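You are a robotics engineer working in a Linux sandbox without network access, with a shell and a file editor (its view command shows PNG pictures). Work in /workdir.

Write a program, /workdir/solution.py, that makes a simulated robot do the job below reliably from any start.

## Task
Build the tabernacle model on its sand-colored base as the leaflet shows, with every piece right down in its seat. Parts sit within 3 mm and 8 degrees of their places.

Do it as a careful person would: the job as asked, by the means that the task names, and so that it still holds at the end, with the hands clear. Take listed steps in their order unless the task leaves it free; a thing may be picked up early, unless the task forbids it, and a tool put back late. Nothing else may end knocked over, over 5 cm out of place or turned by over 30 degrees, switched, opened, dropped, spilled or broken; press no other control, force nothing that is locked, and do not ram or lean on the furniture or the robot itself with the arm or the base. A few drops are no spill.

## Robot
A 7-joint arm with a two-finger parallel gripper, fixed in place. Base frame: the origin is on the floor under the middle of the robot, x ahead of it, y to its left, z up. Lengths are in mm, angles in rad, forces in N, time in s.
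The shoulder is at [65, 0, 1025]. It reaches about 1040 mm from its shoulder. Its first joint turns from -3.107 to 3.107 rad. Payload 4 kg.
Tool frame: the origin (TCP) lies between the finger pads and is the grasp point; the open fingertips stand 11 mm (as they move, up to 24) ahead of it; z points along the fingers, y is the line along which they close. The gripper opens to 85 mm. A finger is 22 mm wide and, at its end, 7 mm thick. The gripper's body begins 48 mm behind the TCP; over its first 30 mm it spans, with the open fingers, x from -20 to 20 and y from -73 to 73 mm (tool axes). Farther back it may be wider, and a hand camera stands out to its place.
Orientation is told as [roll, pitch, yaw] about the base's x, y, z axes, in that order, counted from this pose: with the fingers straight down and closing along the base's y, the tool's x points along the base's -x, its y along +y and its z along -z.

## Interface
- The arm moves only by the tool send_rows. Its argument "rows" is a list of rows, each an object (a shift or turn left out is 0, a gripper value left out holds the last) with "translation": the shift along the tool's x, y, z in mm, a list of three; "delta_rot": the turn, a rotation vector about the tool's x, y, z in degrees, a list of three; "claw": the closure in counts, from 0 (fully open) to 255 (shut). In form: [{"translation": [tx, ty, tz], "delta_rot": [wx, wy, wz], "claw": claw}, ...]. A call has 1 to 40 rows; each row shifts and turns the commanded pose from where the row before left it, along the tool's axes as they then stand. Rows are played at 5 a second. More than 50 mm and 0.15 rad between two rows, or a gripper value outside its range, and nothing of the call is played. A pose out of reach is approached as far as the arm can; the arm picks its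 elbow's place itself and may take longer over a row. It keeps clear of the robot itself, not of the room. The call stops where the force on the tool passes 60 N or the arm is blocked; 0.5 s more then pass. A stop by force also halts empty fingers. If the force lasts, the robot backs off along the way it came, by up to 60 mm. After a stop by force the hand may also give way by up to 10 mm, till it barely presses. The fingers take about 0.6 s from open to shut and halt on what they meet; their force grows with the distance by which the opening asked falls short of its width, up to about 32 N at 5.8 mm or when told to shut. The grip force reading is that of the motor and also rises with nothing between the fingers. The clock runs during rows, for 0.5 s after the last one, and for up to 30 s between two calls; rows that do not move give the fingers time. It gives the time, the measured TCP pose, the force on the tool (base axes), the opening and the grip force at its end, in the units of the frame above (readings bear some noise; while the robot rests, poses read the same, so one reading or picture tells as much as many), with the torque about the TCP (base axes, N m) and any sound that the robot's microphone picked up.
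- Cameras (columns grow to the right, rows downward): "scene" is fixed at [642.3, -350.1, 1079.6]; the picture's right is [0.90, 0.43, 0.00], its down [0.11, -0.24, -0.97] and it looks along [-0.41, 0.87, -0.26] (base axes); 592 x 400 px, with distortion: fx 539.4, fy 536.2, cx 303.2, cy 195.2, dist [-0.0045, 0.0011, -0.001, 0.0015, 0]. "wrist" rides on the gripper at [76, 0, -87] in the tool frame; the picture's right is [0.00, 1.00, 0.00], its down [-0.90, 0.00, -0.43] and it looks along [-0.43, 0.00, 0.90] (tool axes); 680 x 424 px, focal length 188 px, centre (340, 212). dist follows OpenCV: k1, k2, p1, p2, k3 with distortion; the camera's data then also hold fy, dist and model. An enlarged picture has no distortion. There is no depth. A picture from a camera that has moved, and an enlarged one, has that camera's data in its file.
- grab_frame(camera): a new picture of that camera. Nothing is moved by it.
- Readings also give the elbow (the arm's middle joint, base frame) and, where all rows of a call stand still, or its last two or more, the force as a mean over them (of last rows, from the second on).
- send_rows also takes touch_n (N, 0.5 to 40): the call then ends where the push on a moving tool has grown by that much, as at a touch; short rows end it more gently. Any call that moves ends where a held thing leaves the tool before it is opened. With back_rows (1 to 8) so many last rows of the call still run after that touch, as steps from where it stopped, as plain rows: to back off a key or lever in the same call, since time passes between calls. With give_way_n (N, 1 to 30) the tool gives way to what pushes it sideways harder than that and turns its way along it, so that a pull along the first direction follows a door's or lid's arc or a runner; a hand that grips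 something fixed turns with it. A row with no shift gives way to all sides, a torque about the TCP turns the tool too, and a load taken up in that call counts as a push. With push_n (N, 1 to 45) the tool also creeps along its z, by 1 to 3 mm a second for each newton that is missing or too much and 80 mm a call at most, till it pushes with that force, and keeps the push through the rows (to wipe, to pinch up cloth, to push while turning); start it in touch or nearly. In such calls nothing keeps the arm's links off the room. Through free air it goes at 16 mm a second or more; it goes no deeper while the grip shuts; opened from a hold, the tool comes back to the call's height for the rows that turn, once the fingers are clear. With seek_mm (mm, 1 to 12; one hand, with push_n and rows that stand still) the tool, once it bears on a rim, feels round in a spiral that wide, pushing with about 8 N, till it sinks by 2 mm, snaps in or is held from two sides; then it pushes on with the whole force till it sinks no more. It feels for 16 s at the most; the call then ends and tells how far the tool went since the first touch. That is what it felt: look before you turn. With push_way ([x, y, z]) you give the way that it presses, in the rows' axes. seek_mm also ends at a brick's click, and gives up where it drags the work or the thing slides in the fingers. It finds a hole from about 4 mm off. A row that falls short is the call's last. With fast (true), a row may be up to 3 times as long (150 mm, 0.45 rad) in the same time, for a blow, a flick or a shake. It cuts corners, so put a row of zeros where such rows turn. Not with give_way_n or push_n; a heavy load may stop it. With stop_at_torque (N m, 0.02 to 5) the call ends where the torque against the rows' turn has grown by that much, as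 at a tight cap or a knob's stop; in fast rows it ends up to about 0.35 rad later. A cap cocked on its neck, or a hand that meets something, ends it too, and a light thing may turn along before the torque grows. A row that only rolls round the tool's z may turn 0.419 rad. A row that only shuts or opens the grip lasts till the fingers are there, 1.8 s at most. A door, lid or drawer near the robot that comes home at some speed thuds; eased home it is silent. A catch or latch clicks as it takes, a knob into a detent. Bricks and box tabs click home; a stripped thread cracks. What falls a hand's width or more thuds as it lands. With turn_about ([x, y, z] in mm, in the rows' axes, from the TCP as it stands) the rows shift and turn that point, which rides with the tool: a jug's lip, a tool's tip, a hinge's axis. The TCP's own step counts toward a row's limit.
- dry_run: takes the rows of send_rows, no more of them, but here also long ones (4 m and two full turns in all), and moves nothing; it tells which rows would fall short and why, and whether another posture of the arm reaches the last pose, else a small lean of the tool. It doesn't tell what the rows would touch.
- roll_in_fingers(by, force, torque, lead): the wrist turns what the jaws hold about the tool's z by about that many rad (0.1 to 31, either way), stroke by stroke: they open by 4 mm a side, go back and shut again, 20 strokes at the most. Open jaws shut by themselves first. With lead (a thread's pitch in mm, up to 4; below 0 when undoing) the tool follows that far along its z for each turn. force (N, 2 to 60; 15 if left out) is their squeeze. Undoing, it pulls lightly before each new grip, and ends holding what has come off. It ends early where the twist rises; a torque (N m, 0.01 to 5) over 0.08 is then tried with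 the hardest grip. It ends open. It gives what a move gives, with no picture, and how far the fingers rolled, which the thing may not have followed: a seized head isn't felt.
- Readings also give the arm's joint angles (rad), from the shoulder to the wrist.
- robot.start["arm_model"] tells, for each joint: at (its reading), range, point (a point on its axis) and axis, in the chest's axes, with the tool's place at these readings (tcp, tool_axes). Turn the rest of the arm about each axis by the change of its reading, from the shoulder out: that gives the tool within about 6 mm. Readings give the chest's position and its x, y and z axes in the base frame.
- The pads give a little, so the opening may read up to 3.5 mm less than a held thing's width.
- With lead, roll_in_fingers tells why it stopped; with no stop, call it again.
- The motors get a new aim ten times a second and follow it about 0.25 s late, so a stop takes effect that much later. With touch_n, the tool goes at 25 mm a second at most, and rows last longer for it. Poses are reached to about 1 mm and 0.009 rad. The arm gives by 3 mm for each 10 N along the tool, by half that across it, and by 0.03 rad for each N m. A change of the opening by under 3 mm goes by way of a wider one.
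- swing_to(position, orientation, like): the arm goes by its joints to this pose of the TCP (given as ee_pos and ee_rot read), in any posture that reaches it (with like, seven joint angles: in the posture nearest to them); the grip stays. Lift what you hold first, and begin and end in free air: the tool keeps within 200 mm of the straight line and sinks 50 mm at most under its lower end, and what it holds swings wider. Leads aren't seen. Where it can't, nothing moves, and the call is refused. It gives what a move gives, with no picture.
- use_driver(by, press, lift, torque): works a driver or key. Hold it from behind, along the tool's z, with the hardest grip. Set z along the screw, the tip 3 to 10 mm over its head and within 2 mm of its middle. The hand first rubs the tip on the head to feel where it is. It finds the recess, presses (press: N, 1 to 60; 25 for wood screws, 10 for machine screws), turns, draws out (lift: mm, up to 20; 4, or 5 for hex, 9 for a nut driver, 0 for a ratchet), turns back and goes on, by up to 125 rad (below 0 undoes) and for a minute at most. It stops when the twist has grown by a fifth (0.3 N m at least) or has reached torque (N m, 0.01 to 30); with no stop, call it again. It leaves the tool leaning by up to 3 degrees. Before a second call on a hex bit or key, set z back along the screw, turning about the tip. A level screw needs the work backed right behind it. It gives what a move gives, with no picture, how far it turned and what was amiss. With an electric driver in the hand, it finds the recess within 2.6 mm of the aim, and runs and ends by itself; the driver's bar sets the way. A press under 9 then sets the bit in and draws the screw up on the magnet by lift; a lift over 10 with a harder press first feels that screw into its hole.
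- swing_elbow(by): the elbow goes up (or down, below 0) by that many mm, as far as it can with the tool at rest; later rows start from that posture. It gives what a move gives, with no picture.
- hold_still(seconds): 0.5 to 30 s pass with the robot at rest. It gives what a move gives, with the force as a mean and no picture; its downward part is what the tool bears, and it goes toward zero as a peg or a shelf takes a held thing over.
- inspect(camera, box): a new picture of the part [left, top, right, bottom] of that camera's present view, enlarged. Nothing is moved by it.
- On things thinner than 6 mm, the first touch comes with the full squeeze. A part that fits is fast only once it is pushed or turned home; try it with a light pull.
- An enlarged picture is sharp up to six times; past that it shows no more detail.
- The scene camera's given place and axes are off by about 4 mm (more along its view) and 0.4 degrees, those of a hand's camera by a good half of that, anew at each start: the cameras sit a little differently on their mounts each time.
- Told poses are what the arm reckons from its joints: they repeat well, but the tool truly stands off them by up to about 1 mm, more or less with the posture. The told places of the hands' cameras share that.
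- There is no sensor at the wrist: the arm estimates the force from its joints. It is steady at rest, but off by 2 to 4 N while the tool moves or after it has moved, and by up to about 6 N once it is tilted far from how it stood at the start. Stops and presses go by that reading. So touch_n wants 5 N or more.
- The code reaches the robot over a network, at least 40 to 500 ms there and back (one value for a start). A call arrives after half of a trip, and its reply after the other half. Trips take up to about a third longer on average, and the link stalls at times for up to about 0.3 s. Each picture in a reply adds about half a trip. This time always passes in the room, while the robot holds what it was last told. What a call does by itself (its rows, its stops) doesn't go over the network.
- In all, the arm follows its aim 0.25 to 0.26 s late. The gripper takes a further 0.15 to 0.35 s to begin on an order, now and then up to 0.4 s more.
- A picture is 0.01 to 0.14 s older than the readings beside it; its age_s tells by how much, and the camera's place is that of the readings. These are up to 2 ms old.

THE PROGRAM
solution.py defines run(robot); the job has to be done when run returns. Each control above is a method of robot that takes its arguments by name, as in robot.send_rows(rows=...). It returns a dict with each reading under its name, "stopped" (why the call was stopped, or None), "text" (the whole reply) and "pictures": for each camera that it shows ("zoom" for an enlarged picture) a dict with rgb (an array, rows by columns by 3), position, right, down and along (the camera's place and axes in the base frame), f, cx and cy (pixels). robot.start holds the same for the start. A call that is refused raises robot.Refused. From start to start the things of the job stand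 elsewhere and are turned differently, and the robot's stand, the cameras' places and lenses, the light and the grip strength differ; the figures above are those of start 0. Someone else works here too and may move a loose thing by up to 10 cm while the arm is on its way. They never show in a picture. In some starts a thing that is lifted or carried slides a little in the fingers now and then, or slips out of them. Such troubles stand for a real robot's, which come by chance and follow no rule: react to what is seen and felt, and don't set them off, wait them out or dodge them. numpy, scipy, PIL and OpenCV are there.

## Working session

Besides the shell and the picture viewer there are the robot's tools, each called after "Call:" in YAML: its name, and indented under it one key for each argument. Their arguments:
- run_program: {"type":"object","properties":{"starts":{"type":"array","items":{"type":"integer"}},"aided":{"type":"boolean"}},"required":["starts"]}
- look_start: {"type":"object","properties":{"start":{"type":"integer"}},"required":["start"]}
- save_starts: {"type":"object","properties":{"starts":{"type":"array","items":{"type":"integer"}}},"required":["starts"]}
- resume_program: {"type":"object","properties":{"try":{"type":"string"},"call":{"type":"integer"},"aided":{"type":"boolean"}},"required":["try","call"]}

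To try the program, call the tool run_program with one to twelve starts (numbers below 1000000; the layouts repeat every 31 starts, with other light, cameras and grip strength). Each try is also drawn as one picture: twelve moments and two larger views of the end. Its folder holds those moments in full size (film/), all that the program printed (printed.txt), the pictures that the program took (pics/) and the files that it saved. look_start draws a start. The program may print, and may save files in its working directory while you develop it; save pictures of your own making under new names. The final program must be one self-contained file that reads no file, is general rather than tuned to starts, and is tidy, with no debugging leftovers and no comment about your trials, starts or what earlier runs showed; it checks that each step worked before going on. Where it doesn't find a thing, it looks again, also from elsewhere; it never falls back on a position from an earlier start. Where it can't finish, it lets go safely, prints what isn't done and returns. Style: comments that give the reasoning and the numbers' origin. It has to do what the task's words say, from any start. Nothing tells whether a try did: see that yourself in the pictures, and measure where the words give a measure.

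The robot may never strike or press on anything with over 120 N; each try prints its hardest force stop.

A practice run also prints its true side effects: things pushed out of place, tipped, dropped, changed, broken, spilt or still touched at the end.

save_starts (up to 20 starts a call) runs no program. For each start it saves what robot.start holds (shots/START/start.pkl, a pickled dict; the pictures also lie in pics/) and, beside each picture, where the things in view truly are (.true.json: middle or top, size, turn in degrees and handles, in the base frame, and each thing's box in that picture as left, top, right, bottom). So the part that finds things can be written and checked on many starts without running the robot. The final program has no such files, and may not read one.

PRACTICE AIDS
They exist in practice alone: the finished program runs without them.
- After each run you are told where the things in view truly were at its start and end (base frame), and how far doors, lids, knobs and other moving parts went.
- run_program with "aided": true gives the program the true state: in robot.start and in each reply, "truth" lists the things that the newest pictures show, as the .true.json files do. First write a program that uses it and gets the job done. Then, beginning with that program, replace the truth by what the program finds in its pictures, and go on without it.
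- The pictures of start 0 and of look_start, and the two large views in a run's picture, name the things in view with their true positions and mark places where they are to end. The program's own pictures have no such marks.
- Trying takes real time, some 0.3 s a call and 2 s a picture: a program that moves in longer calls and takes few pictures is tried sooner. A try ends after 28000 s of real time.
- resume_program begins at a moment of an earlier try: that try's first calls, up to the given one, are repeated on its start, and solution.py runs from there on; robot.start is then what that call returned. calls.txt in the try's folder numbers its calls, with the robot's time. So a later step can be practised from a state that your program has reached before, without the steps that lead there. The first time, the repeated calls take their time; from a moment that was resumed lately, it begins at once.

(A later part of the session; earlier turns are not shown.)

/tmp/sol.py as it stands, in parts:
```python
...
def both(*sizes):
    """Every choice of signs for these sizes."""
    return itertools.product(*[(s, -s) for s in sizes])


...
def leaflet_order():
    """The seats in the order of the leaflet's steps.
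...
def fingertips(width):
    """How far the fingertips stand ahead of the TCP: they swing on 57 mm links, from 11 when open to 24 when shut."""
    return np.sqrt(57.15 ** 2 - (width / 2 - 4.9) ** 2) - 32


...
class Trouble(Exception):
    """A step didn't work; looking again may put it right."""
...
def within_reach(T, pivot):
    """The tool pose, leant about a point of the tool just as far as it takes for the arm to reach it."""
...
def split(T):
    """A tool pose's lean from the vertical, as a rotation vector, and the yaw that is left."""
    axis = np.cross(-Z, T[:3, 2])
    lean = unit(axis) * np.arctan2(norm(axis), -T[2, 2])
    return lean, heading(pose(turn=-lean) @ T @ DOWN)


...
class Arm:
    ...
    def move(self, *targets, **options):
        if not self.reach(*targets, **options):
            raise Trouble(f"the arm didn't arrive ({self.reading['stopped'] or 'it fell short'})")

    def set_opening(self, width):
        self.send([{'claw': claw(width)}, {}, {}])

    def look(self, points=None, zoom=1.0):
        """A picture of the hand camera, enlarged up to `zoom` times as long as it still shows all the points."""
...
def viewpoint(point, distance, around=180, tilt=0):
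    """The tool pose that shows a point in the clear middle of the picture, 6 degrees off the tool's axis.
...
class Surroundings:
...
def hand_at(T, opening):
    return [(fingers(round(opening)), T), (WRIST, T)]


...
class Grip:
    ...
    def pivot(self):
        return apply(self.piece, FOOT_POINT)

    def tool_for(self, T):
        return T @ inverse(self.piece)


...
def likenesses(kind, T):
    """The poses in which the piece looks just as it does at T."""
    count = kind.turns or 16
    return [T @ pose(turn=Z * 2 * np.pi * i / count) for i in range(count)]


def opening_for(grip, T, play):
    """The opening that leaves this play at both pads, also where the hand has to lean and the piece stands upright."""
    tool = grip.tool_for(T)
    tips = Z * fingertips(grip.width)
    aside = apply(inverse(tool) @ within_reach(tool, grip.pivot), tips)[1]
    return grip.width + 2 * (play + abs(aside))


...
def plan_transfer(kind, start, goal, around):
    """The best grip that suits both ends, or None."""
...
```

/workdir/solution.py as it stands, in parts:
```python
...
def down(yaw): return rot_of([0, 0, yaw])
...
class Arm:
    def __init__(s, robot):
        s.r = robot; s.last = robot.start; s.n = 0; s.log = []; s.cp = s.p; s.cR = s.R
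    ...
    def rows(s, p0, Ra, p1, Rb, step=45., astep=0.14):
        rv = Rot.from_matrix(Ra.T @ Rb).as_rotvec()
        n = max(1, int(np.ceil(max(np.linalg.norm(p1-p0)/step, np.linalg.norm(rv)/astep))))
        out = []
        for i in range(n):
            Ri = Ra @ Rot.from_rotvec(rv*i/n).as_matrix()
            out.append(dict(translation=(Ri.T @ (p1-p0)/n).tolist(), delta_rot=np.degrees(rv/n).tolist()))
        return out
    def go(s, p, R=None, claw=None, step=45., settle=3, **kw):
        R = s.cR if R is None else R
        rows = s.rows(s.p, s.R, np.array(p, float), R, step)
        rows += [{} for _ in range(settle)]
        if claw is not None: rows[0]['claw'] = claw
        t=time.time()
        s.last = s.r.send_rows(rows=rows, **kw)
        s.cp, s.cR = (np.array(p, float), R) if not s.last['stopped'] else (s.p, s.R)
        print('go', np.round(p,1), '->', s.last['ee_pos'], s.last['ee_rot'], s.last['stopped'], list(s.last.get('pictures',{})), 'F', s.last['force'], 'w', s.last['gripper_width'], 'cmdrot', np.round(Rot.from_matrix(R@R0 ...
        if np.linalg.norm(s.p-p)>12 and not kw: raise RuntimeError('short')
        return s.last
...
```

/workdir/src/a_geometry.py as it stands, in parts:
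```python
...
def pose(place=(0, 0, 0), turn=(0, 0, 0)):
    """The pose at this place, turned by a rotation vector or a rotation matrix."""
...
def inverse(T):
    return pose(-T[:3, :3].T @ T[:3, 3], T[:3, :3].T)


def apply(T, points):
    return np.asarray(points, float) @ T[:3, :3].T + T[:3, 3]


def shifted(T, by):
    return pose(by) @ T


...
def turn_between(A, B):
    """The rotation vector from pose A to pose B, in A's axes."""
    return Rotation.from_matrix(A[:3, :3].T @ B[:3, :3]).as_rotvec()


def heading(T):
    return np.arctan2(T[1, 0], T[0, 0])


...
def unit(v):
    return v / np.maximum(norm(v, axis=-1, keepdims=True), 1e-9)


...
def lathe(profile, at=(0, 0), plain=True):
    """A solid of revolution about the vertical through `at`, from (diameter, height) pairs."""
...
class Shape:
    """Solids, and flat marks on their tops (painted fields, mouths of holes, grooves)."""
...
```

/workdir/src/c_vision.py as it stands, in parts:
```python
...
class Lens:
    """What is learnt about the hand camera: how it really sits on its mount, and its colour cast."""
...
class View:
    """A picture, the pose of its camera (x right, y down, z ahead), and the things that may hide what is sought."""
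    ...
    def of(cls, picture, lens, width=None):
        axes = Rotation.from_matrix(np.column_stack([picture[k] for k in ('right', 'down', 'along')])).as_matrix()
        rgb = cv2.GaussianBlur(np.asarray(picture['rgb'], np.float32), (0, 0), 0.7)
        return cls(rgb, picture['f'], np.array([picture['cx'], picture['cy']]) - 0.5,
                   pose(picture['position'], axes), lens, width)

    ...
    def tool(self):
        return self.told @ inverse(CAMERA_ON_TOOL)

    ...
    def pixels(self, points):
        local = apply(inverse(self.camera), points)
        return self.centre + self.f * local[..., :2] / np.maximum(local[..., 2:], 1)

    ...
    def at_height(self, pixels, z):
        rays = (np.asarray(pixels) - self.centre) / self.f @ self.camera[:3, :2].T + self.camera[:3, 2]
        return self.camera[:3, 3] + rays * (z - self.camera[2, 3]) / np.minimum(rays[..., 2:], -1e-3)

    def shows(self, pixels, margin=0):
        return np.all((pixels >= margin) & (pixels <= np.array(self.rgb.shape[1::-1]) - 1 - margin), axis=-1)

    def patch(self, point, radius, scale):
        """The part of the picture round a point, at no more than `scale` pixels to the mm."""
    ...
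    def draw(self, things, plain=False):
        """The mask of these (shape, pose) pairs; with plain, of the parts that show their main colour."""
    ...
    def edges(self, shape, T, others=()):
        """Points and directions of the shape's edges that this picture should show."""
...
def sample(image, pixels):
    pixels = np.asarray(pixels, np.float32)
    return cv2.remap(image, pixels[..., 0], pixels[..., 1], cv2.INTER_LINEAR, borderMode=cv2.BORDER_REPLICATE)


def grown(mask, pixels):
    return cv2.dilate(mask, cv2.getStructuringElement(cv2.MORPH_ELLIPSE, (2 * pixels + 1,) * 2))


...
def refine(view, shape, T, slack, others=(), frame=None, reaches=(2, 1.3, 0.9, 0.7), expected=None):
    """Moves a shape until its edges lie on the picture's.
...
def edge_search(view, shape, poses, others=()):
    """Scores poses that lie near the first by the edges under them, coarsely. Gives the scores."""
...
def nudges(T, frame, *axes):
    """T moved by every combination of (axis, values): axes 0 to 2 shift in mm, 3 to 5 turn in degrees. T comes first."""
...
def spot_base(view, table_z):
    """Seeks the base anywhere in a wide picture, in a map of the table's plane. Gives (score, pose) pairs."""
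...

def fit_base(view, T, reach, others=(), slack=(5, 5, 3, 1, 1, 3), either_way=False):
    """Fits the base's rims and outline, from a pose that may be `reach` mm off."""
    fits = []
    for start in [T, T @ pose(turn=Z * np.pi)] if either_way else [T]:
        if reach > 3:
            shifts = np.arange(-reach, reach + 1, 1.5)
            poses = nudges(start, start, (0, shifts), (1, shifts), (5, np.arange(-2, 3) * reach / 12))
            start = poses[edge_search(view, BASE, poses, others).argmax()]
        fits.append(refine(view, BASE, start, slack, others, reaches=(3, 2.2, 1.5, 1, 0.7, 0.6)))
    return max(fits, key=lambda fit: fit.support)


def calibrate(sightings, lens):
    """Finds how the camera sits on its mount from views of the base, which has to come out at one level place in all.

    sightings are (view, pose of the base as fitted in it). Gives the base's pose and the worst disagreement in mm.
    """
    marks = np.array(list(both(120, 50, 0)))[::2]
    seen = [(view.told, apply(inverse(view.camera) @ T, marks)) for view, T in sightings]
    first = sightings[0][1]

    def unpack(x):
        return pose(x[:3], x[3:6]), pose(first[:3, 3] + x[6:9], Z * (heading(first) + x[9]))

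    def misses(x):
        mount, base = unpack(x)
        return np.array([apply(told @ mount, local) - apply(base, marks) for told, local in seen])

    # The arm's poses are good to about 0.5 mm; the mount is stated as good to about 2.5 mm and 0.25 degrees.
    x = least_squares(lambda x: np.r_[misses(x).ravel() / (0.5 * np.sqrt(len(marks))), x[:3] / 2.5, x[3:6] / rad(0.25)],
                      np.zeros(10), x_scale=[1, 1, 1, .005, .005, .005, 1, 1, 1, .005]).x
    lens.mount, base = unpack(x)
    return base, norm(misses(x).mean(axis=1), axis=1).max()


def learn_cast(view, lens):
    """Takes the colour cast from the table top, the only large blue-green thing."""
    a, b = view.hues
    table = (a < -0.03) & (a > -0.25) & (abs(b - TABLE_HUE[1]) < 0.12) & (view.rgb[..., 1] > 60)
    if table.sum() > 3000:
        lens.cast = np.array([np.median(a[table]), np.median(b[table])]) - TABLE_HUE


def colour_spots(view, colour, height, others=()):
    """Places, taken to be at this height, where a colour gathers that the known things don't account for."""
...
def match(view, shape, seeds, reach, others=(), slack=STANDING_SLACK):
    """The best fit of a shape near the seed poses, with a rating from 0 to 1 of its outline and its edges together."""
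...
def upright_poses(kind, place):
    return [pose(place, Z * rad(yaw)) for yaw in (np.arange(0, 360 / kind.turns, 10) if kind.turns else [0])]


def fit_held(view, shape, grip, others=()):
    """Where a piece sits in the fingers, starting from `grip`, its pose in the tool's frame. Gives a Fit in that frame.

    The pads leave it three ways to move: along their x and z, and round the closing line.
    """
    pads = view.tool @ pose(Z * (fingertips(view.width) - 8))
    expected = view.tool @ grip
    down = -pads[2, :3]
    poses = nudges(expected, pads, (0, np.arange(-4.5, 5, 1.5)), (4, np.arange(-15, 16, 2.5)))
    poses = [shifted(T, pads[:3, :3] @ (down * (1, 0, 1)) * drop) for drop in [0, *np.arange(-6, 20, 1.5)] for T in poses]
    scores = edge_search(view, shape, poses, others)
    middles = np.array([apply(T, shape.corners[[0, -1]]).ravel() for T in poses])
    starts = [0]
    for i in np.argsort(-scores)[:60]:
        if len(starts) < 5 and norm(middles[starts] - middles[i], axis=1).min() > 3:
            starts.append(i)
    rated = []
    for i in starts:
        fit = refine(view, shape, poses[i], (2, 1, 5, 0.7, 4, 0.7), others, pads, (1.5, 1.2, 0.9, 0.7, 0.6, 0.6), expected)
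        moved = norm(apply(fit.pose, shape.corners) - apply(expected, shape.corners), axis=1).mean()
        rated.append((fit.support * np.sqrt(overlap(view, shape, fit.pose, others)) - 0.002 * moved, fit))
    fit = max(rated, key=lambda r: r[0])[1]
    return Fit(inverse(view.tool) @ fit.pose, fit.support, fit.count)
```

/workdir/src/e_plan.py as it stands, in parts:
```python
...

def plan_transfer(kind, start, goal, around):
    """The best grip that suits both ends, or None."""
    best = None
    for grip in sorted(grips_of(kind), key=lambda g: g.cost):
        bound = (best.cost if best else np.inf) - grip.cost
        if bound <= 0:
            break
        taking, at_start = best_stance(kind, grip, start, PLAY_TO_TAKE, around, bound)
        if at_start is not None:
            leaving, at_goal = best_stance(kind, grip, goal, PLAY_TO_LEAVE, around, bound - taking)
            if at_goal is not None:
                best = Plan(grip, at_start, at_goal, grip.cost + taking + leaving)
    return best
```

```bash
cd /workdir; cat > src/f_job.py <<'E'

# -------------------------------------------------------------------------------------------------------- the job

TABLE_GUESS = 740.0     # a table's height, to start the search; the true one is measured on the base
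CARRY = 112             # of a carried piece's underside over the table: 24 over the pillars, the tallest pieces
LOOK_FROM = 55          # over the grip pose; from here the fingers don't hide the piece
HOVER = 5               # of a piece over its seat's mouth, for the last look
FOUND = 0.5             # least rating of a match
RACK_PITCH = 42         # of the slots for veil, screen and walls
WALL_RACK = Shape(None, [box(120, 304, (0, 16), spacing=3)])
PILLAR_RACK = Shape(None, [box(180, 46, (0, 16), spacing=3)])
BASIN_BLOCK = Shape(None, [lathe([(52, 0), (52, 12)])])
COLOUR_KINDS = {'purple': [VEIL], 'blue': [SCREEN], 'copper': [BRONZE, FOOT, BASIN],
                'gold': [CHEST, COVER, LAMPSTAND, TABLE, INCENSE, PILLAR, SHORT_WALL, LONG_WALL]}


@dataclass(eq=False)
class Piece:
    kind: Kind
    pose: np.ndarray

    @property
    def shape(self):
        return self.kind.laid_out


def corners(shape, T, margin=0.0):
    return apply(T, list(itertools.product(*zip(shape.low - margin, shape.high + margin))))


def misfit(T, goal):
    """How a piece at T is off its goal: sideways and upwards in mm, and its tilt in degrees."""
    off = inverse(goal) @ T
    return norm(apply(off, FOOT_POINT)[:2]), off[2, 3], np.degrees(np.arccos(np.clip(off[2, 2], -1, 1)))


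class Builder:
    def __init__(self, robot):
        self.arm = Arm(robot)
        self.seats = leaflet_order()
        self.base = None
        self.loose = []             # the pieces found and not yet seated
        self.seated = {}            # seat -> its piece's measured pose in the base's frame
        self.holders = []           # (shape, pose) of the racks and the basin's block
        self.clutter = np.zeros((0, 3))
        self.held = None            # (kind, its pose in the tool's frame)

    # What is known

    @property
    def table_z(self):
        return self.base[2, 3] - BASE_HEIGHT

    def built(self, but=None):
        return [(seat.kind.seated, self.base @ T) for seat, T in self.seated.items() if seat is not but]

    def pieces(self, but=None):
        return self.built(but) + [(p.shape, p.pose) for p in self.loose if p is not but]

    def surroundings(self, but=None):
        return Surroundings([(BASE, self.base)] + self.holders + self.pieces(but), self.table_z, self.clutter)

    def missing(self, kind):
        """How many pieces of this kind are still to be seated and aren't located."""
        return sum(s.kind is kind and s not in self.seated for s in self.seats) - \
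            sum(p.kind is kind for p in self.loose)

    def goal(self, seat):
        """Where a piece is to end; one that rests on others follows them, as they have some play in their seats."""
        play = np.mean([self.seated[s][:3, 3] - s.place for s in seat.on], axis=0) * (1, 1, 0) if seat.on else 0 * X
        return self.base @ shifted(seat.pose, play.clip(-0.6, 0.6))

    # Getting about

    def raised(self, T):
        """The tool pose, raised so that the fingers and what they hold pass over everything on the table."""
        low = corners(self.held[0].shape, T @ self.held[1]) if self.held else apply(T, [[11, 0, 24], [-11, 0, 24]])
        return shifted(T, Z * max(0, self.table_z + CARRY - low[:, 2].min()))

    def travel(self, target, **options):
        stops = [self.raised(self.arm.tool), self.raised(target)]
        self.arm.move(*stops, *[target] * (stops[1][2, 3] > target[2, 3]), **options)

    def go_to_view(self, target):
        """Goes to a pose high over the table, by the joints if the robot's own body is in the way of the rows."""
        rise = [self.raised(self.arm.tool)] if self.base is not None else []
        if not self.arm.reach(*rise, target, opening=85):
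            target = within_reach(target, self.arm.pivot)
            turn = Rotation.from_matrix((target @ DOWN)[:3, :3]).as_euler('xyz')
            self.arm.reading = self.arm.robot.swing_to(position=target[:3, 3].tolist(), orientation=turn.tolist())
            self.arm.move(target, opening=85)

    # Finding the base, and the camera's place on the hand

    def base_guesses(self):
        """Places to look for the base: where the fixed camera suggests it, then all round in front of the robot."""
        view = View.of(self.arm.robot.start['pictures']['scene'], Lens())
        learn_cast(view, view.lens)
        for _, T in spot_base(view, TABLE_GUESS)[:1]:
            if 300 < norm(T[:2, 3] - SHOULDER[:2]) < 900:
                yield T[:3, 3]
        for angle in rad([45, 0, 85, -45, -85]):
            yield np.array([SHOULDER[0] + 550 * np.cos(angle), 550 * np.sin(angle), TABLE_GUESS + BASE_HEIGHT])

    def sight_base(self, guess):
        """Looks for the base from above a place; gives the view and the base's pose in it, or None."""
        for _ in range(2):
            self.go_to_view(viewpoint(guess, 380))
            wide = self.arm.look()
            learn_cast(wide, self.arm.lens)
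            spots = spot_base(wide, guess[2] - BASE_HEIGHT)
            if not spots or spots[0][0] < 0.7:
                return None
            T = spots[0][1]
            view = self.arm.look(corners(BASE, T, 15), 4)
            fit = fit_base(view, T, 14, self.built(), (10, 10, 20, 1, 1, 4), either_way=True)
            if fit.support > 0.6 and fit.count > 250:
                return view, fit.pose
            guess = T[:3, 3]
        return None

    def find_base(self):
        first = next(filter(None, map(self.sight_base, self.base_guesses())), None)
        if first is None:
            raise Trouble("the base isn't in sight")
        sightings, self.base = [first], first[1]
        # Opposite yaws tell the camera's offset across the tool, different tilts its offset along it.
        for around, tilt in ((90, 22), (90, -12), (270, -12), (270, 22)):
            self.go_to_view(viewpoint(self.base[:3, 3], 270, around, tilt))
            view = self.arm.look(corners(BASE, self.base), 3)
            fit = fit_base(view, self.base, 16, slack=(10, 10, 10, 1.5, 1.5, 3))
            if fit.support > 0.6:
                sightings.append((view, fit.pose))
        self.base, disagreement = calibrate(sightings, self.arm.lens)
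        if len(sightings) < 4 or disagreement > 2:
            raise Trouble("the views of the base don't agree")

    def refresh_base(self, view, others):
        """Fits the base in a close view, so that it and a piece seen with it share the errors of the arm's reckoning."""
        for reach in (0, 9):
            fit = fit_base(view, self.base, reach, others, (1.5, 1.5, 0.7, 0.15, 0.15, 0.5) if reach == 0 else
                           (4, 4, 0.7, 0.15, 0.15, 2))
            if fit.support > 0.5 and fit.count > 40:
                self.base = pose((*fit.pose[:2, 3], self.base[2, 3]), Z * heading(fit.pose))
                return fit.pose
        return None

    def relocate_base(self):
        sighting = self.sight_base(self.base[:3, 3])
        if sighting is None:
            raise Trouble("the base isn't in sight")
        self.base = pose((*sighting[1][:2, 3], self.base[2, 3]), Z * heading(sighting[1]))

    # Finding the pieces

    def identify(self, view, spot, kinds):
        """The piece that best explains a spot of colour, or None."""
        rated = []
        for kind in kinds:
            floor = self.table_z + kind.rest
            place = (*view.at_height(view.pixels(spot), floor + kind.laid_out.middle[2])[:2], floor)
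            reach = 14 + 0.45 * kind.laid_out.radius
            rated.append((*match(view, kind.laid_out, upright_poses(kind, place), reach, self.pieces()), kind))
        rating, T, kind = max(rated, key=lambda r: r[0])
        return Piece(kind, T) if rating > FOUND else None

    def add(self, piece):
        """Notes a piece. Veil and screen give the line of their rack, in which the walls follow at the same pitch."""
        self.loose.append(piece)
        curtains = [p.pose for kind in (VEIL, SCREEN) for p in self.loose if p.kind is kind]
        pillars = np.array([p.pose[:3, 3] for p in self.loose if p.kind is PILLAR])
        if piece.kind in (VEIL, SCREEN) and len(curtains) == 2 and self.missing(LONG_WALL) == 4:
            pitch = curtains[1][:3, 3] - curtains[0][:3, 3]
            if abs(norm(pitch) - RACK_PITCH) < 4:
                way = unit(sum(T[:3, 1] * np.sign(T[:3, 1] @ pitch) for T in curtains) + unit(pitch))
                slots = [pose(curtains[1][:3, 3] + way * RACK_PITCH * i, Z * np.arctan2(-way[0], way[1]))
                         for i in range(1, 6)]
                self.loose += [Piece(LONG_WALL if i else SHORT_WALL, T) for i, T in enumerate(slots)]
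                self.holders.append((WALL_RACK, shifted(slots[1], -Z * LONG_WALL.rest)))
        elif piece.kind is PILLAR and len(pillars) == 4:
            way = np.linalg.svd(pillars - pillars.mean(axis=0))[2][0]
            self.holders.append((PILLAR_RACK, pose(pillars.mean(axis=0) - Z * PILLAR.rest, Z * np.arctan2(*way[1::-1]))))
        elif piece.kind is BASIN:
            self.holders.append((BASIN_BLOCK, pose(piece.pose[:3, 3] - Z * BASIN.rest)))

    def survey(self, centre, around, wanted):
        """Looks over the table round a place for the pieces that aren't located, until those wanted are."""
        self.go_to_view(viewpoint(centre, 400, around))
        wide = self.arm.look()
        if not len(self.clutter):
            first_look = wide
        else:
            first_look = None
        close = []

        def close_view(point, radius):
            box = point + np.array(list(both(radius, radius, 25)))
            view = next((v for v in close if v.shows(v.pixels(box)).all()), None)
            if view is None:
                view = self.arm.look(box, 4)
                close.append(view)
            return view

        for colour, kinds in COLOUR_KINDS.items():
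            height = self.table_z + (55 if colour in ('purple', 'blue') else 22)
            spots = [spot for spot in colour_spots(wide, colour, height, self.pieces()) if norm(spot - centre) < 480]
            for spot in sorted(spots, key=lambda spot: norm(spot - centre)):
                sought = [kind for kind in kinds if self.missing(kind) > 0]
                u, v = np.round(wide.pixels(spot)).astype(int)
                if any(kind in wanted for kind in sought) and not grown(wide.draw(self.pieces()), 2)[v, u]:
                    piece = self.identify(close_view(spot, 55), spot, sought)
                    if piece:
                        self.add(piece)
        if first_look:
            self.clutter = map_clutter(wide, self.surroundings().things, centre, self.table_z)

    def locate(self, wanted, near=None):
        """Surveys from one side after another until the wanted kinds are all located."""
        places = [(0, -50, 180), (220, -30, 150), (-220, -30, 210), (0, 70, 270), (0, -130, 90)]
        stands = [(near, 180)] * (near is not None) + [(apply(self.base, (x, y, 0)), a) for x, y, a in places]
        for centre, around in stands:
            if any(self.missing(kind) > 0 for kind in wanted):
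                self.survey(np.array([*centre[:2], self.table_z]), around, wanted)

    def measure(self, piece):
        """Measures a piece afresh from close by; tells whether it is still there."""
        view = self.arm.look(corners(piece.shape, piece.pose, 16), 5)
        seeds = [piece.pose @ pose(turn=Z * rad(yaw)) for yaw in ((0, -5, 5, -12, 12) if piece.kind.turns else (0,))]
        rating, T = match(view, piece.shape, seeds, 15, self.pieces(but=piece))
        if rating > FOUND:
            piece.pose = T if piece.kind.turns else pose(T[:3, 3], piece.pose[:3, :3])
        return rating > FOUND

    # Moving one piece

    def choose(self, seat):
        """A piece for the seat, the nearest first, and the plan to bring it there."""
        if not any(p.kind is seat.kind for p in self.loose):
            self.locate([seat.kind])
        pieces = [p for p in self.loose if p.kind is seat.kind]
        for piece in sorted(pieces, key=lambda p: norm(p.pose[:2, 3] - SHOULDER[:2])):
            plan = plan_transfer(seat.kind, piece.pose, self.goal(seat), self.surroundings(but=piece))
            if plan:
                return piece, plan
        raise Trouble('no grip suits both ends' if pieces else "it isn't in sight")

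    def take(self, piece, plan):
        arm, grip = self.arm, plan.grip
        piece.pose = plan.start
        opening = opening_for(grip, piece.pose, PLAY_TO_TAKE)
        arm.pivot = Z * fingertips(grip.width)

        def stance():
            return within_reach(grip.tool_for(piece.pose), grip.pivot)

        self.travel(shifted(stance(), Z * LOOK_FROM), opening=opening)
        if not self.measure(piece):
            self.loose.remove(piece)
            self.locate([piece.kind], near=piece.pose[:3, 3])
            raise Trouble("it wasn't where it had been")
        if self.surroundings(but=piece).room(hand_at(stance(), opening)) < 1:
            raise Trouble('there is no room for the hand where it stands now')
        arm.move(shifted(stance(), Z * (LOOK_FROM - 8)), settle=1)
        arm.move(stance(), step=5, touch_n=TOUCH + 2)
        if norm((arm.tool - stance())[:3, 3]) > 1:
            arm.move(stance())
        arm.set_opening(0)
        if abs(arm.width - grip.width) > 2.6:
            raise Trouble(f'the fingers closed to {arm.width} mm instead of {grip.width}')
        self.loose.remove(piece)
        self.held, arm.pivot = (piece.kind, grip.piece), grip.pivot
        arm.move(shifted(arm.tool, Z * 16), step=6, settle=1, touch_n=20)

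    def see_held(self, seat):
        """Looks at the piece in the fingers and the base together. Gives the piece's pose and its goal's, as seen."""
        kind, grip = self.held
        if self.arm.width < 2:
            raise Trouble('it slipped out of the fingers')
        view = self.arm.look(corners(kind.shape, self.arm.tool @ grip, 22), 3)
        fit = fit_held(view, kind.shape, grip, self.built())
        if fit.support < 0.45:
            raise Trouble("it can't be made out in the fingers")
        self.held, self.arm.pivot = (kind, fit.pose), apply(fit.pose, FOOT_POINT)
        piece = view.tool @ fit.pose
        base = self.refresh_base(view, self.pieces() + [(kind.shape, piece)])
        if base is None:
            raise Trouble("the base isn't where it was")
        return piece, base @ inverse(self.base) @ self.goal(seat)

    def correction(self, piece, goal, rise):
        """The tool pose that brings the piece, seen at `piece`, upright to this height over its goal."""
        if self.held[0].turns:
            goal = min(likenesses(self.held[0], goal), key=lambda T: norm(turn_between(piece, T)))
        else:
            goal = pose(goal[:3, 3], Z * heading(piece))
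        return shifted(goal, Z * rise) @ inverse(piece) @ self.arm.tool

    def side_step(self, seat):
        """A small shift that keeps a piece further from its neighbours on the way down."""
        def room(shift):
            T = shifted(self.goal(seat), shift + Z * (seat.kind.plunge + HOVER))
            return min(5.0, gap([(seat.kind.shape, T)], self.built())) - 0.15 * norm(shift)
        return max((self.base[:3, :3] @ (x, y, 0) for x in (0, -3, 3) for y in (0, -3, 3)), key=room)

    def insert(self, seat, plan):
        arm, kind = self.arm, seat.kind
        self.travel(self.raised(plan.grip.tool_for(plan.goal)))
        piece, goal = self.see_held(seat)
        over = shifted(self.correction(piece, goal, kind.plunge + HOVER), self.side_step(seat))
        height = arm.tool[2, 3] - over[2, 3]
        arm.move(shifted(over, Z * height), settle=1)
        arm.move(over, step=5, touch_n=TOUCH + 2)
        for attempt in range(6):
            piece, goal = self.see_held(seat)
            aside, up, _ = misfit(piece, goal)
            if aside < 2 and up < 1.8:
                return
            if up < kind.plunge + 1:
                arm.move(shifted(arm.tool, Z * (kind.plunge + HOVER - up)), step=4)
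                continue
            over, home = (self.correction(piece, goal, rise) for rise in (kind.plunge + 3, -2))
            arm.move(over, step=3, settle=2)
            arm.reach(home, step=2, touch_n=TOUCH)
        raise Trouble("it won't go down into its seat")

    def let_go(self):
        arm = self.arm
        arm.set_opening(arm.width + 2 * PLAY_TO_LEAVE + 2 * abs(arm.pivot[2] * arm.tool[2, 1]))
        self.held, arm.pivot = None, Z * fingertips(arm.width)
        arm.move(shifted(arm.tool, Z * 25), shifted(arm.tool, Z * LOOK_FROM), step=12)

    def check(self, seat, view):
        """Measures the piece in a seat, and tells whether it is right down in it."""
        shape, others = seat.kind.seated, self.pieces(but=seat)
        base = self.refresh_base(view, others + [(shape, self.goal(seat))])
        goal = self.goal(seat) if base is None else base @ inverse(self.base) @ self.goal(seat)
        starts = nudges(goal, goal, (2, np.arange(1.5, 14, 1.5)))
        start = starts[edge_search(view, shape, starts, others).argmax()]
        fit = refine(view, shape, start, (0.5, 0.5, 4, 2, 2, 2), others, reaches=(1.5, 1.2, 0.9, 0.7), expected=goal)
        aside, up, tilt = misfit(fit.pose, goal)
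        good = fit.support > 0.4 and aside < 2.2 and up < 2 and tilt < 5
        if good:
            self.seated[seat] = inverse(self.base if base is None else base) @ fit.pose
        return good

    def place(self, seat):
        piece, plan = self.choose(seat)
        self.take(piece, plan)
        self.insert(seat, plan)
        self.let_go()
        if not self.check(seat, self.arm.look(corners(seat.kind.seated, self.goal(seat), 30), 3.5)):
            raise Trouble("it doesn't sit right after the release")

    def recover(self):
        arm = self.arm
        if self.held and arm.width > 2:
            raise SystemExit('held')
        self.held = None
        arm.set_opening(min(85, arm.width + 10))
        arm.pivot = Z * fingertips(arm.width)
        arm.reach(self.raised(arm.tool), step=15)

    def build(self):
        self.find_base()
        self.locate([seat.kind for seat in self.seats])
        for seat in self.seats:
            for attempt in range(3):
                try:
                    self.place(seat)
                    break
                except Trouble as trouble:
                    print(f'{seat.kind.name}: {trouble}')
                    self.recover()
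            else:
                self.seated[seat] = seat.pose


def run(robot):
    Builder(robot).build()
E
cat >> src/c_vision.py <<'E'

def map_clutter(view, known, centre, table_z):
    """Points on whatever else stands on the table. Its height isn't seen; the broader, the taller it is taken to be."""
    cell = 8.0
    ground = (*centre[:2], table_z) + cell * np.dstack([*np.meshgrid(*[np.arange(-70, 71)] * 2), np.zeros((141, 141))])
    uv = view.pixels(ground)
    bare = (sample(np.float32(view.colour('table')), uv) > 0.3) & view.shows(uv)
    explained = sample(np.float32(grown(view.draw([*view.hand, *known]), 5)), uv) > 0
    top = np.zeros(bare.shape, np.uint8)
    solid = cv2.morphologyEx(np.uint8(bare), cv2.MORPH_OPEN, np.ones((4, 4), np.uint8))
    if solid.any():
        cv2.fillConvexPoly(top, cv2.convexHull(cv2.findNonZero(solid)), 1)
    taken = cv2.morphologyEx(top * (view.shows(uv) & ~bare & ~explained), cv2.MORPH_OPEN, np.ones((2, 2), np.uint8))
    height = 45 + 1.5 * cell * cv2.distanceTransform(taken, cv2.DIST_L2, 3)
    return np.concatenate([(ground + share * height[..., None] * Z)[taken > 0] for share in (0.4, 0.7, 1)])

E
cat > dev/tail.py <<'E'

# ---- development harness (not part of the final program)
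import time as _time, pickle as _pickle, traceback as _tb, builtins as _bi, os as _os
np.set_printoptions(suppress=True, precision=2, linewidth=200)
_LOG = open('log.txt', 'w'); _CALLS = []; _T0 = _time.time(); _B = [None]
def _log(*a):
    _bi.print('[%d]' % len(_CALLS), *a, file=_LOG, flush=True)
def print(*a):
    _bi.print('[%d]' % len(_CALLS), *a); _log('PRINT', *a)
def _six(T): return np.r_[T[:3, 3], np.degrees(cv2.Rodrigues(T[:3, :3].copy())[0].ravel())]
class _Rec:
    def __init__(s, r): s._r = r; s.start = r.start; s.Refused = r.Refused
    def __getattr__(s, name):
        f = getattr(s._r, name)
        def g(**kw):
            t = _time.time()
            try: out = f(**kw)
            except s.Refused as e:
                _log('REFUSED', name, e); raise
            rec = {k: v for k, v in out.items() if k != 'pictures'}
            rec['pictures'] = {c: {k: v for k, v in p.items() if k != 'rgb'} for c, p in (out.get('pictures') or {}).items()}
            _CALLS.append((name, kw, rec))
            if name != 'inspect':
                _log('   ', name, len(kw.get('rows', [])), {k: v for k, v in kw.items() if k != 'rows'}, out.get('ee_pos'), 'F', out.get('force'), 'w', out.get('gripper_width'), 'q7', out.get('joint angles', [0])[-1], out.get('stopped') or '', *[l for l in out.get('text', '').split('\n') if 'sound' in l.lower() or 'hear' in l.lower()])
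            return out
        return g
def _name(shape):
    for k in {s.kind for s in leaflet_order_0}:
        if shape in (k.shape, k.seated, k.laid_out): return k.name
    return 'base' if shape is BASE else '?'
leaflet_order_0 = leaflet_order()
_OVER = []
def _over(view, shape, T, tag, others=()):
    if not _SAVE: return
    p = view.patch(apply(T, shape.middle), shape.radius + 10, 9); k = min(3., 400 / max(p.rgb.shape[:2]))
    im = cv2.resize(p.rgb.clip(0, 255).astype(np.uint8), None, fx=k, fy=k, interpolation=cv2.INTER_CUBIC)
    for u in (p.pixels(apply(T, p.edges(shape, T, others)[0])) + .5) * k - .5: cv2.circle(im, (int(round(u[0])), int(round(u[1]))), 0, (255, 0, 0), -1)
    t = '%d %s' % (len(_CALLS), tag); cv2.putText(im, t, (3, 14), 0, .45, (0, 0, 0), 3); cv2.putText(im, t, (3, 14), 0, .45, (255, 255, 255), 1)
    _OVER.append((len(_CALLS), tag, cv2.imencode('.jpg', im[..., ::-1])[1]))
_SAVE = True
def _wrap(name, after, owner=None):
    f = getattr(owner, name) if owner else globals()[name]
    def g(*a, **k):
        t = _time.process_time(); out = f(*a, **k); after(out, _time.process_time() - t, *a, **k); return out
    setattr(owner, name, g) if owner else globals().__setitem__(name, g)
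def _a_match(o, t, view, shape, seeds, reach, others=(), *a, **k):
    if o[0] > .3:
        _log('  match', _name(shape), '%.2f' % o[0], _six(o[1]), 'moved', (o[1] - seeds[0])[:2, 3], 't%.1f' % t); _over(view, shape, o[1], 'match %s %.2f' % (_name(shape), o[0]), others)
_wrap('match', _a_match)
def _a_held(o, t, view, shape, grip, others=(), *a, **k):
    d = o.pose @ inverse(grip)
    _log('  held', _name(shape), '%.2f' % o.support, o.count, 'dfoot', apply(o.pose, FOOT_POINT) - apply(grip, FOOT_POINT), 'drot', _six(d)[3:], 't%.1f' % t); _over(view, shape, view.tool @ o.pose, 'held %s %.2f' % (_name(shape), o.support), others)
_wrap('fit_held', _a_held)
_wrap('fit_base', lambda o, t, view, T, *a, **k: _log('  base', '%.2f' % o.support, o.count, _six(inverse(T) @ o.pose), 't%.1f' % t))
_wrap('calibrate', lambda o, t, s, lens: _log('CAL', _six(lens.mount), _six(o[0]), o[1], lens.cast))
_wrap('misfit', lambda o, t, T, goal: _log('  misfit', np.array(o), (inverse(goal) @ T)[:3, 3]))
def _a_plan(o, t, kind, *a, **k):
    if o is None: return _log('PLAN', kind.name, None, 't%.1f' % t)
    g = o.grip; tl = inverse(g.piece); le = [np.degrees(norm(turn_between(g.tool_for(T), within_reach(g.tool_for(T), g.pivot)))) for T in (o.start, o.goal)]
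    _log('PLAN', kind.name, 'cost %.1f w%g tilt %.0f slide %.0f lean %.1f/%.1f t%.1f rt%.0f' % (o.cost, g.width, np.degrees(np.arccos(np.clip(-tl[2, 2], -1, 1))), apply(tl, Z * (fingertips(g.width) - 8))[0], *le, t, _time.time() - _T0), o.start[:3, 3])
_wrap('plan_transfer', _a_plan)
_wrap('check', lambda o, t, b, seat, view, *a, **k: (_log('CHECK', seat.kind.name, o), _over(view, seat.kind.seated, b.base @ b.seated.get(seat, seat.pose), 'check %s %s' % (seat.kind.name, o), b.pieces(but=seat))), Builder)
_wrap('add', lambda o, t, b, p: _log('FOUND', p.kind.name, p.pose[:3, 3], np.degrees(heading(p.pose)).round(1)), Builder)
_wrap('__init__', lambda o, t, b, r: _B.__setitem__(0, b), Builder)
_run = run
def run(robot):
    try:
        _run(_Rec(robot))
    except BaseException:
        _log(_tb.format_exc()); _bi.print(_tb.format_exc()[-400:])
    finally:
        _bi.print('seated', len(_B[0].seated), 'calls', len(_CALLS), 'real %.0f cpu %.0f' % (_time.time() - _T0, _time.process_time()))
        _pickle.dump((robot.start, _CALLS), open('calls.pkl', 'wb')); _pickle.dump(_OVER, open('over.pkl', 'wb'))
E
cat > dev/build.sh <<'E'
#!/bin/bash
cd /workdir; cat src/[a-y]_*.py > solution.py
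[ "$1" = final ] || cat dev/tail.py >> solution.py
python3 -m py_compile solution.py && wc -l solution.py
E
chmod +x dev/build.sh; dev/build.sh
```

```text
1464 solution.py
```

Call:
run_program:
  starts: [5]

```text
start 5: the program ran to its end; ended at 68 s after 49 calls; force stops 0; side effects: none; picture: runs/009_start5/film.png
truly, at the start (base frame, mm): tabernacle base middle [445.0, 343.0, 749.0], turned -48.0 degrees; long wall middle [240.0, 548.0, 784.0], turned -43.0 degrees; long wall middle [269.0, 579.0, 784.0], turned -43.0 degrees; long wall middle [298.0, 609.0, 784.0], turned -43.0 degrees; long wall middle [326.0, 640.0, 784.0], turned -43.0 degrees; short wall middle [211.0, 518.0, 784.0], turned -43.0 degrees; pillar middle [569.0, 127.0, 786.0], turned -55.0 degrees; pillar middle [605.0, 152.0, 786.0], turned -55.0 degrees; veil middle [153.0, 456.0, 776.0], turned -43.0 degrees; pillar middle [641.0, 178.0, 786.0], turned -55.0 degrees; pillar middle [677.0, 203.0, 786.0], turned -55.0 degrees; door screen middle [182.0, 487.0, 776.0], turned -43.0 degrees; ark chest middle [190.0, 319.0, 755.0], turned 2.0 degrees; winged ark cover middle [324.0, 281.0, 755.0], turned 9.0 degrees; incense altar middle [307.0, 172.0, 760.0], turned 152.0 degrees; bronze altar middle [431.0, 145.0, 758.0], turned -156.0 degrees
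truly, at the end (base frame, mm): tabernacle base middle [445.0, 343.0, 749.0], turned -48.0 degrees; long wall middle [240.0, 548.0, 784.0], turned -43.0 degrees; long wall middle [269.0, 579.0, 784.0], turned -43.0 degrees; long wall middle [298.0, 609.0, 784.0], turned -43.0 degrees; long wall middle [326.0, 640.0, 784.0], turned -43.0 degrees; short wall middle [211.0, 518.0, 784.0], turned -43.0 degrees; pillar middle [569.0, 127.0, 786.0], turned -55.0 degrees; pillar middle [605.0, 152.0, 786.0], turned -55.0 degrees; veil middle [153.0, 456.0, 776.0], turned -43.0 degrees; pillar middle [641.0, 178.0, 786.0], turned -55.0 degrees; pillar middle [677.0, 203.0, 786.0], turned -55.0 degrees; door screen middle [182.0, 487.0, 776.0], turned -43.0 degrees; ark chest middle [190.0, 319.0, 755.0], turned 2.0 degrees; winged ark cover middle [324.0, 281.0, 755.0], turned 9.0 degrees; incense altar middle [307.0, 172.0, 760.0], turned 152.0 degrees; bronze altar middle [431.0, 145.0, 758.0], turned -156.0 degrees
ake
    self.travel(shifted(stance(), Z * LOOK_FROM), opening=opening)
    ~~~~~~~~~~~^^^^^^^^^^^^^^^^^^^^^^^^^^^^^^^^^^^^^^^^^^^^^^^^^^^
  File "solution.py", line 1094, in travel
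    self.arm.move(*stops, *[target] * (stops[1][2, 3] > target[2, 3]), **options)
                           ~~~~~~~~~^~~~~~~~~~~~~~~~~~~~~~~~~~~~~~~~~
TypeError: can't multiply sequence by non-int of type 'numpy.bool'

seated 0 calls 49 real 107 cpu 22
```

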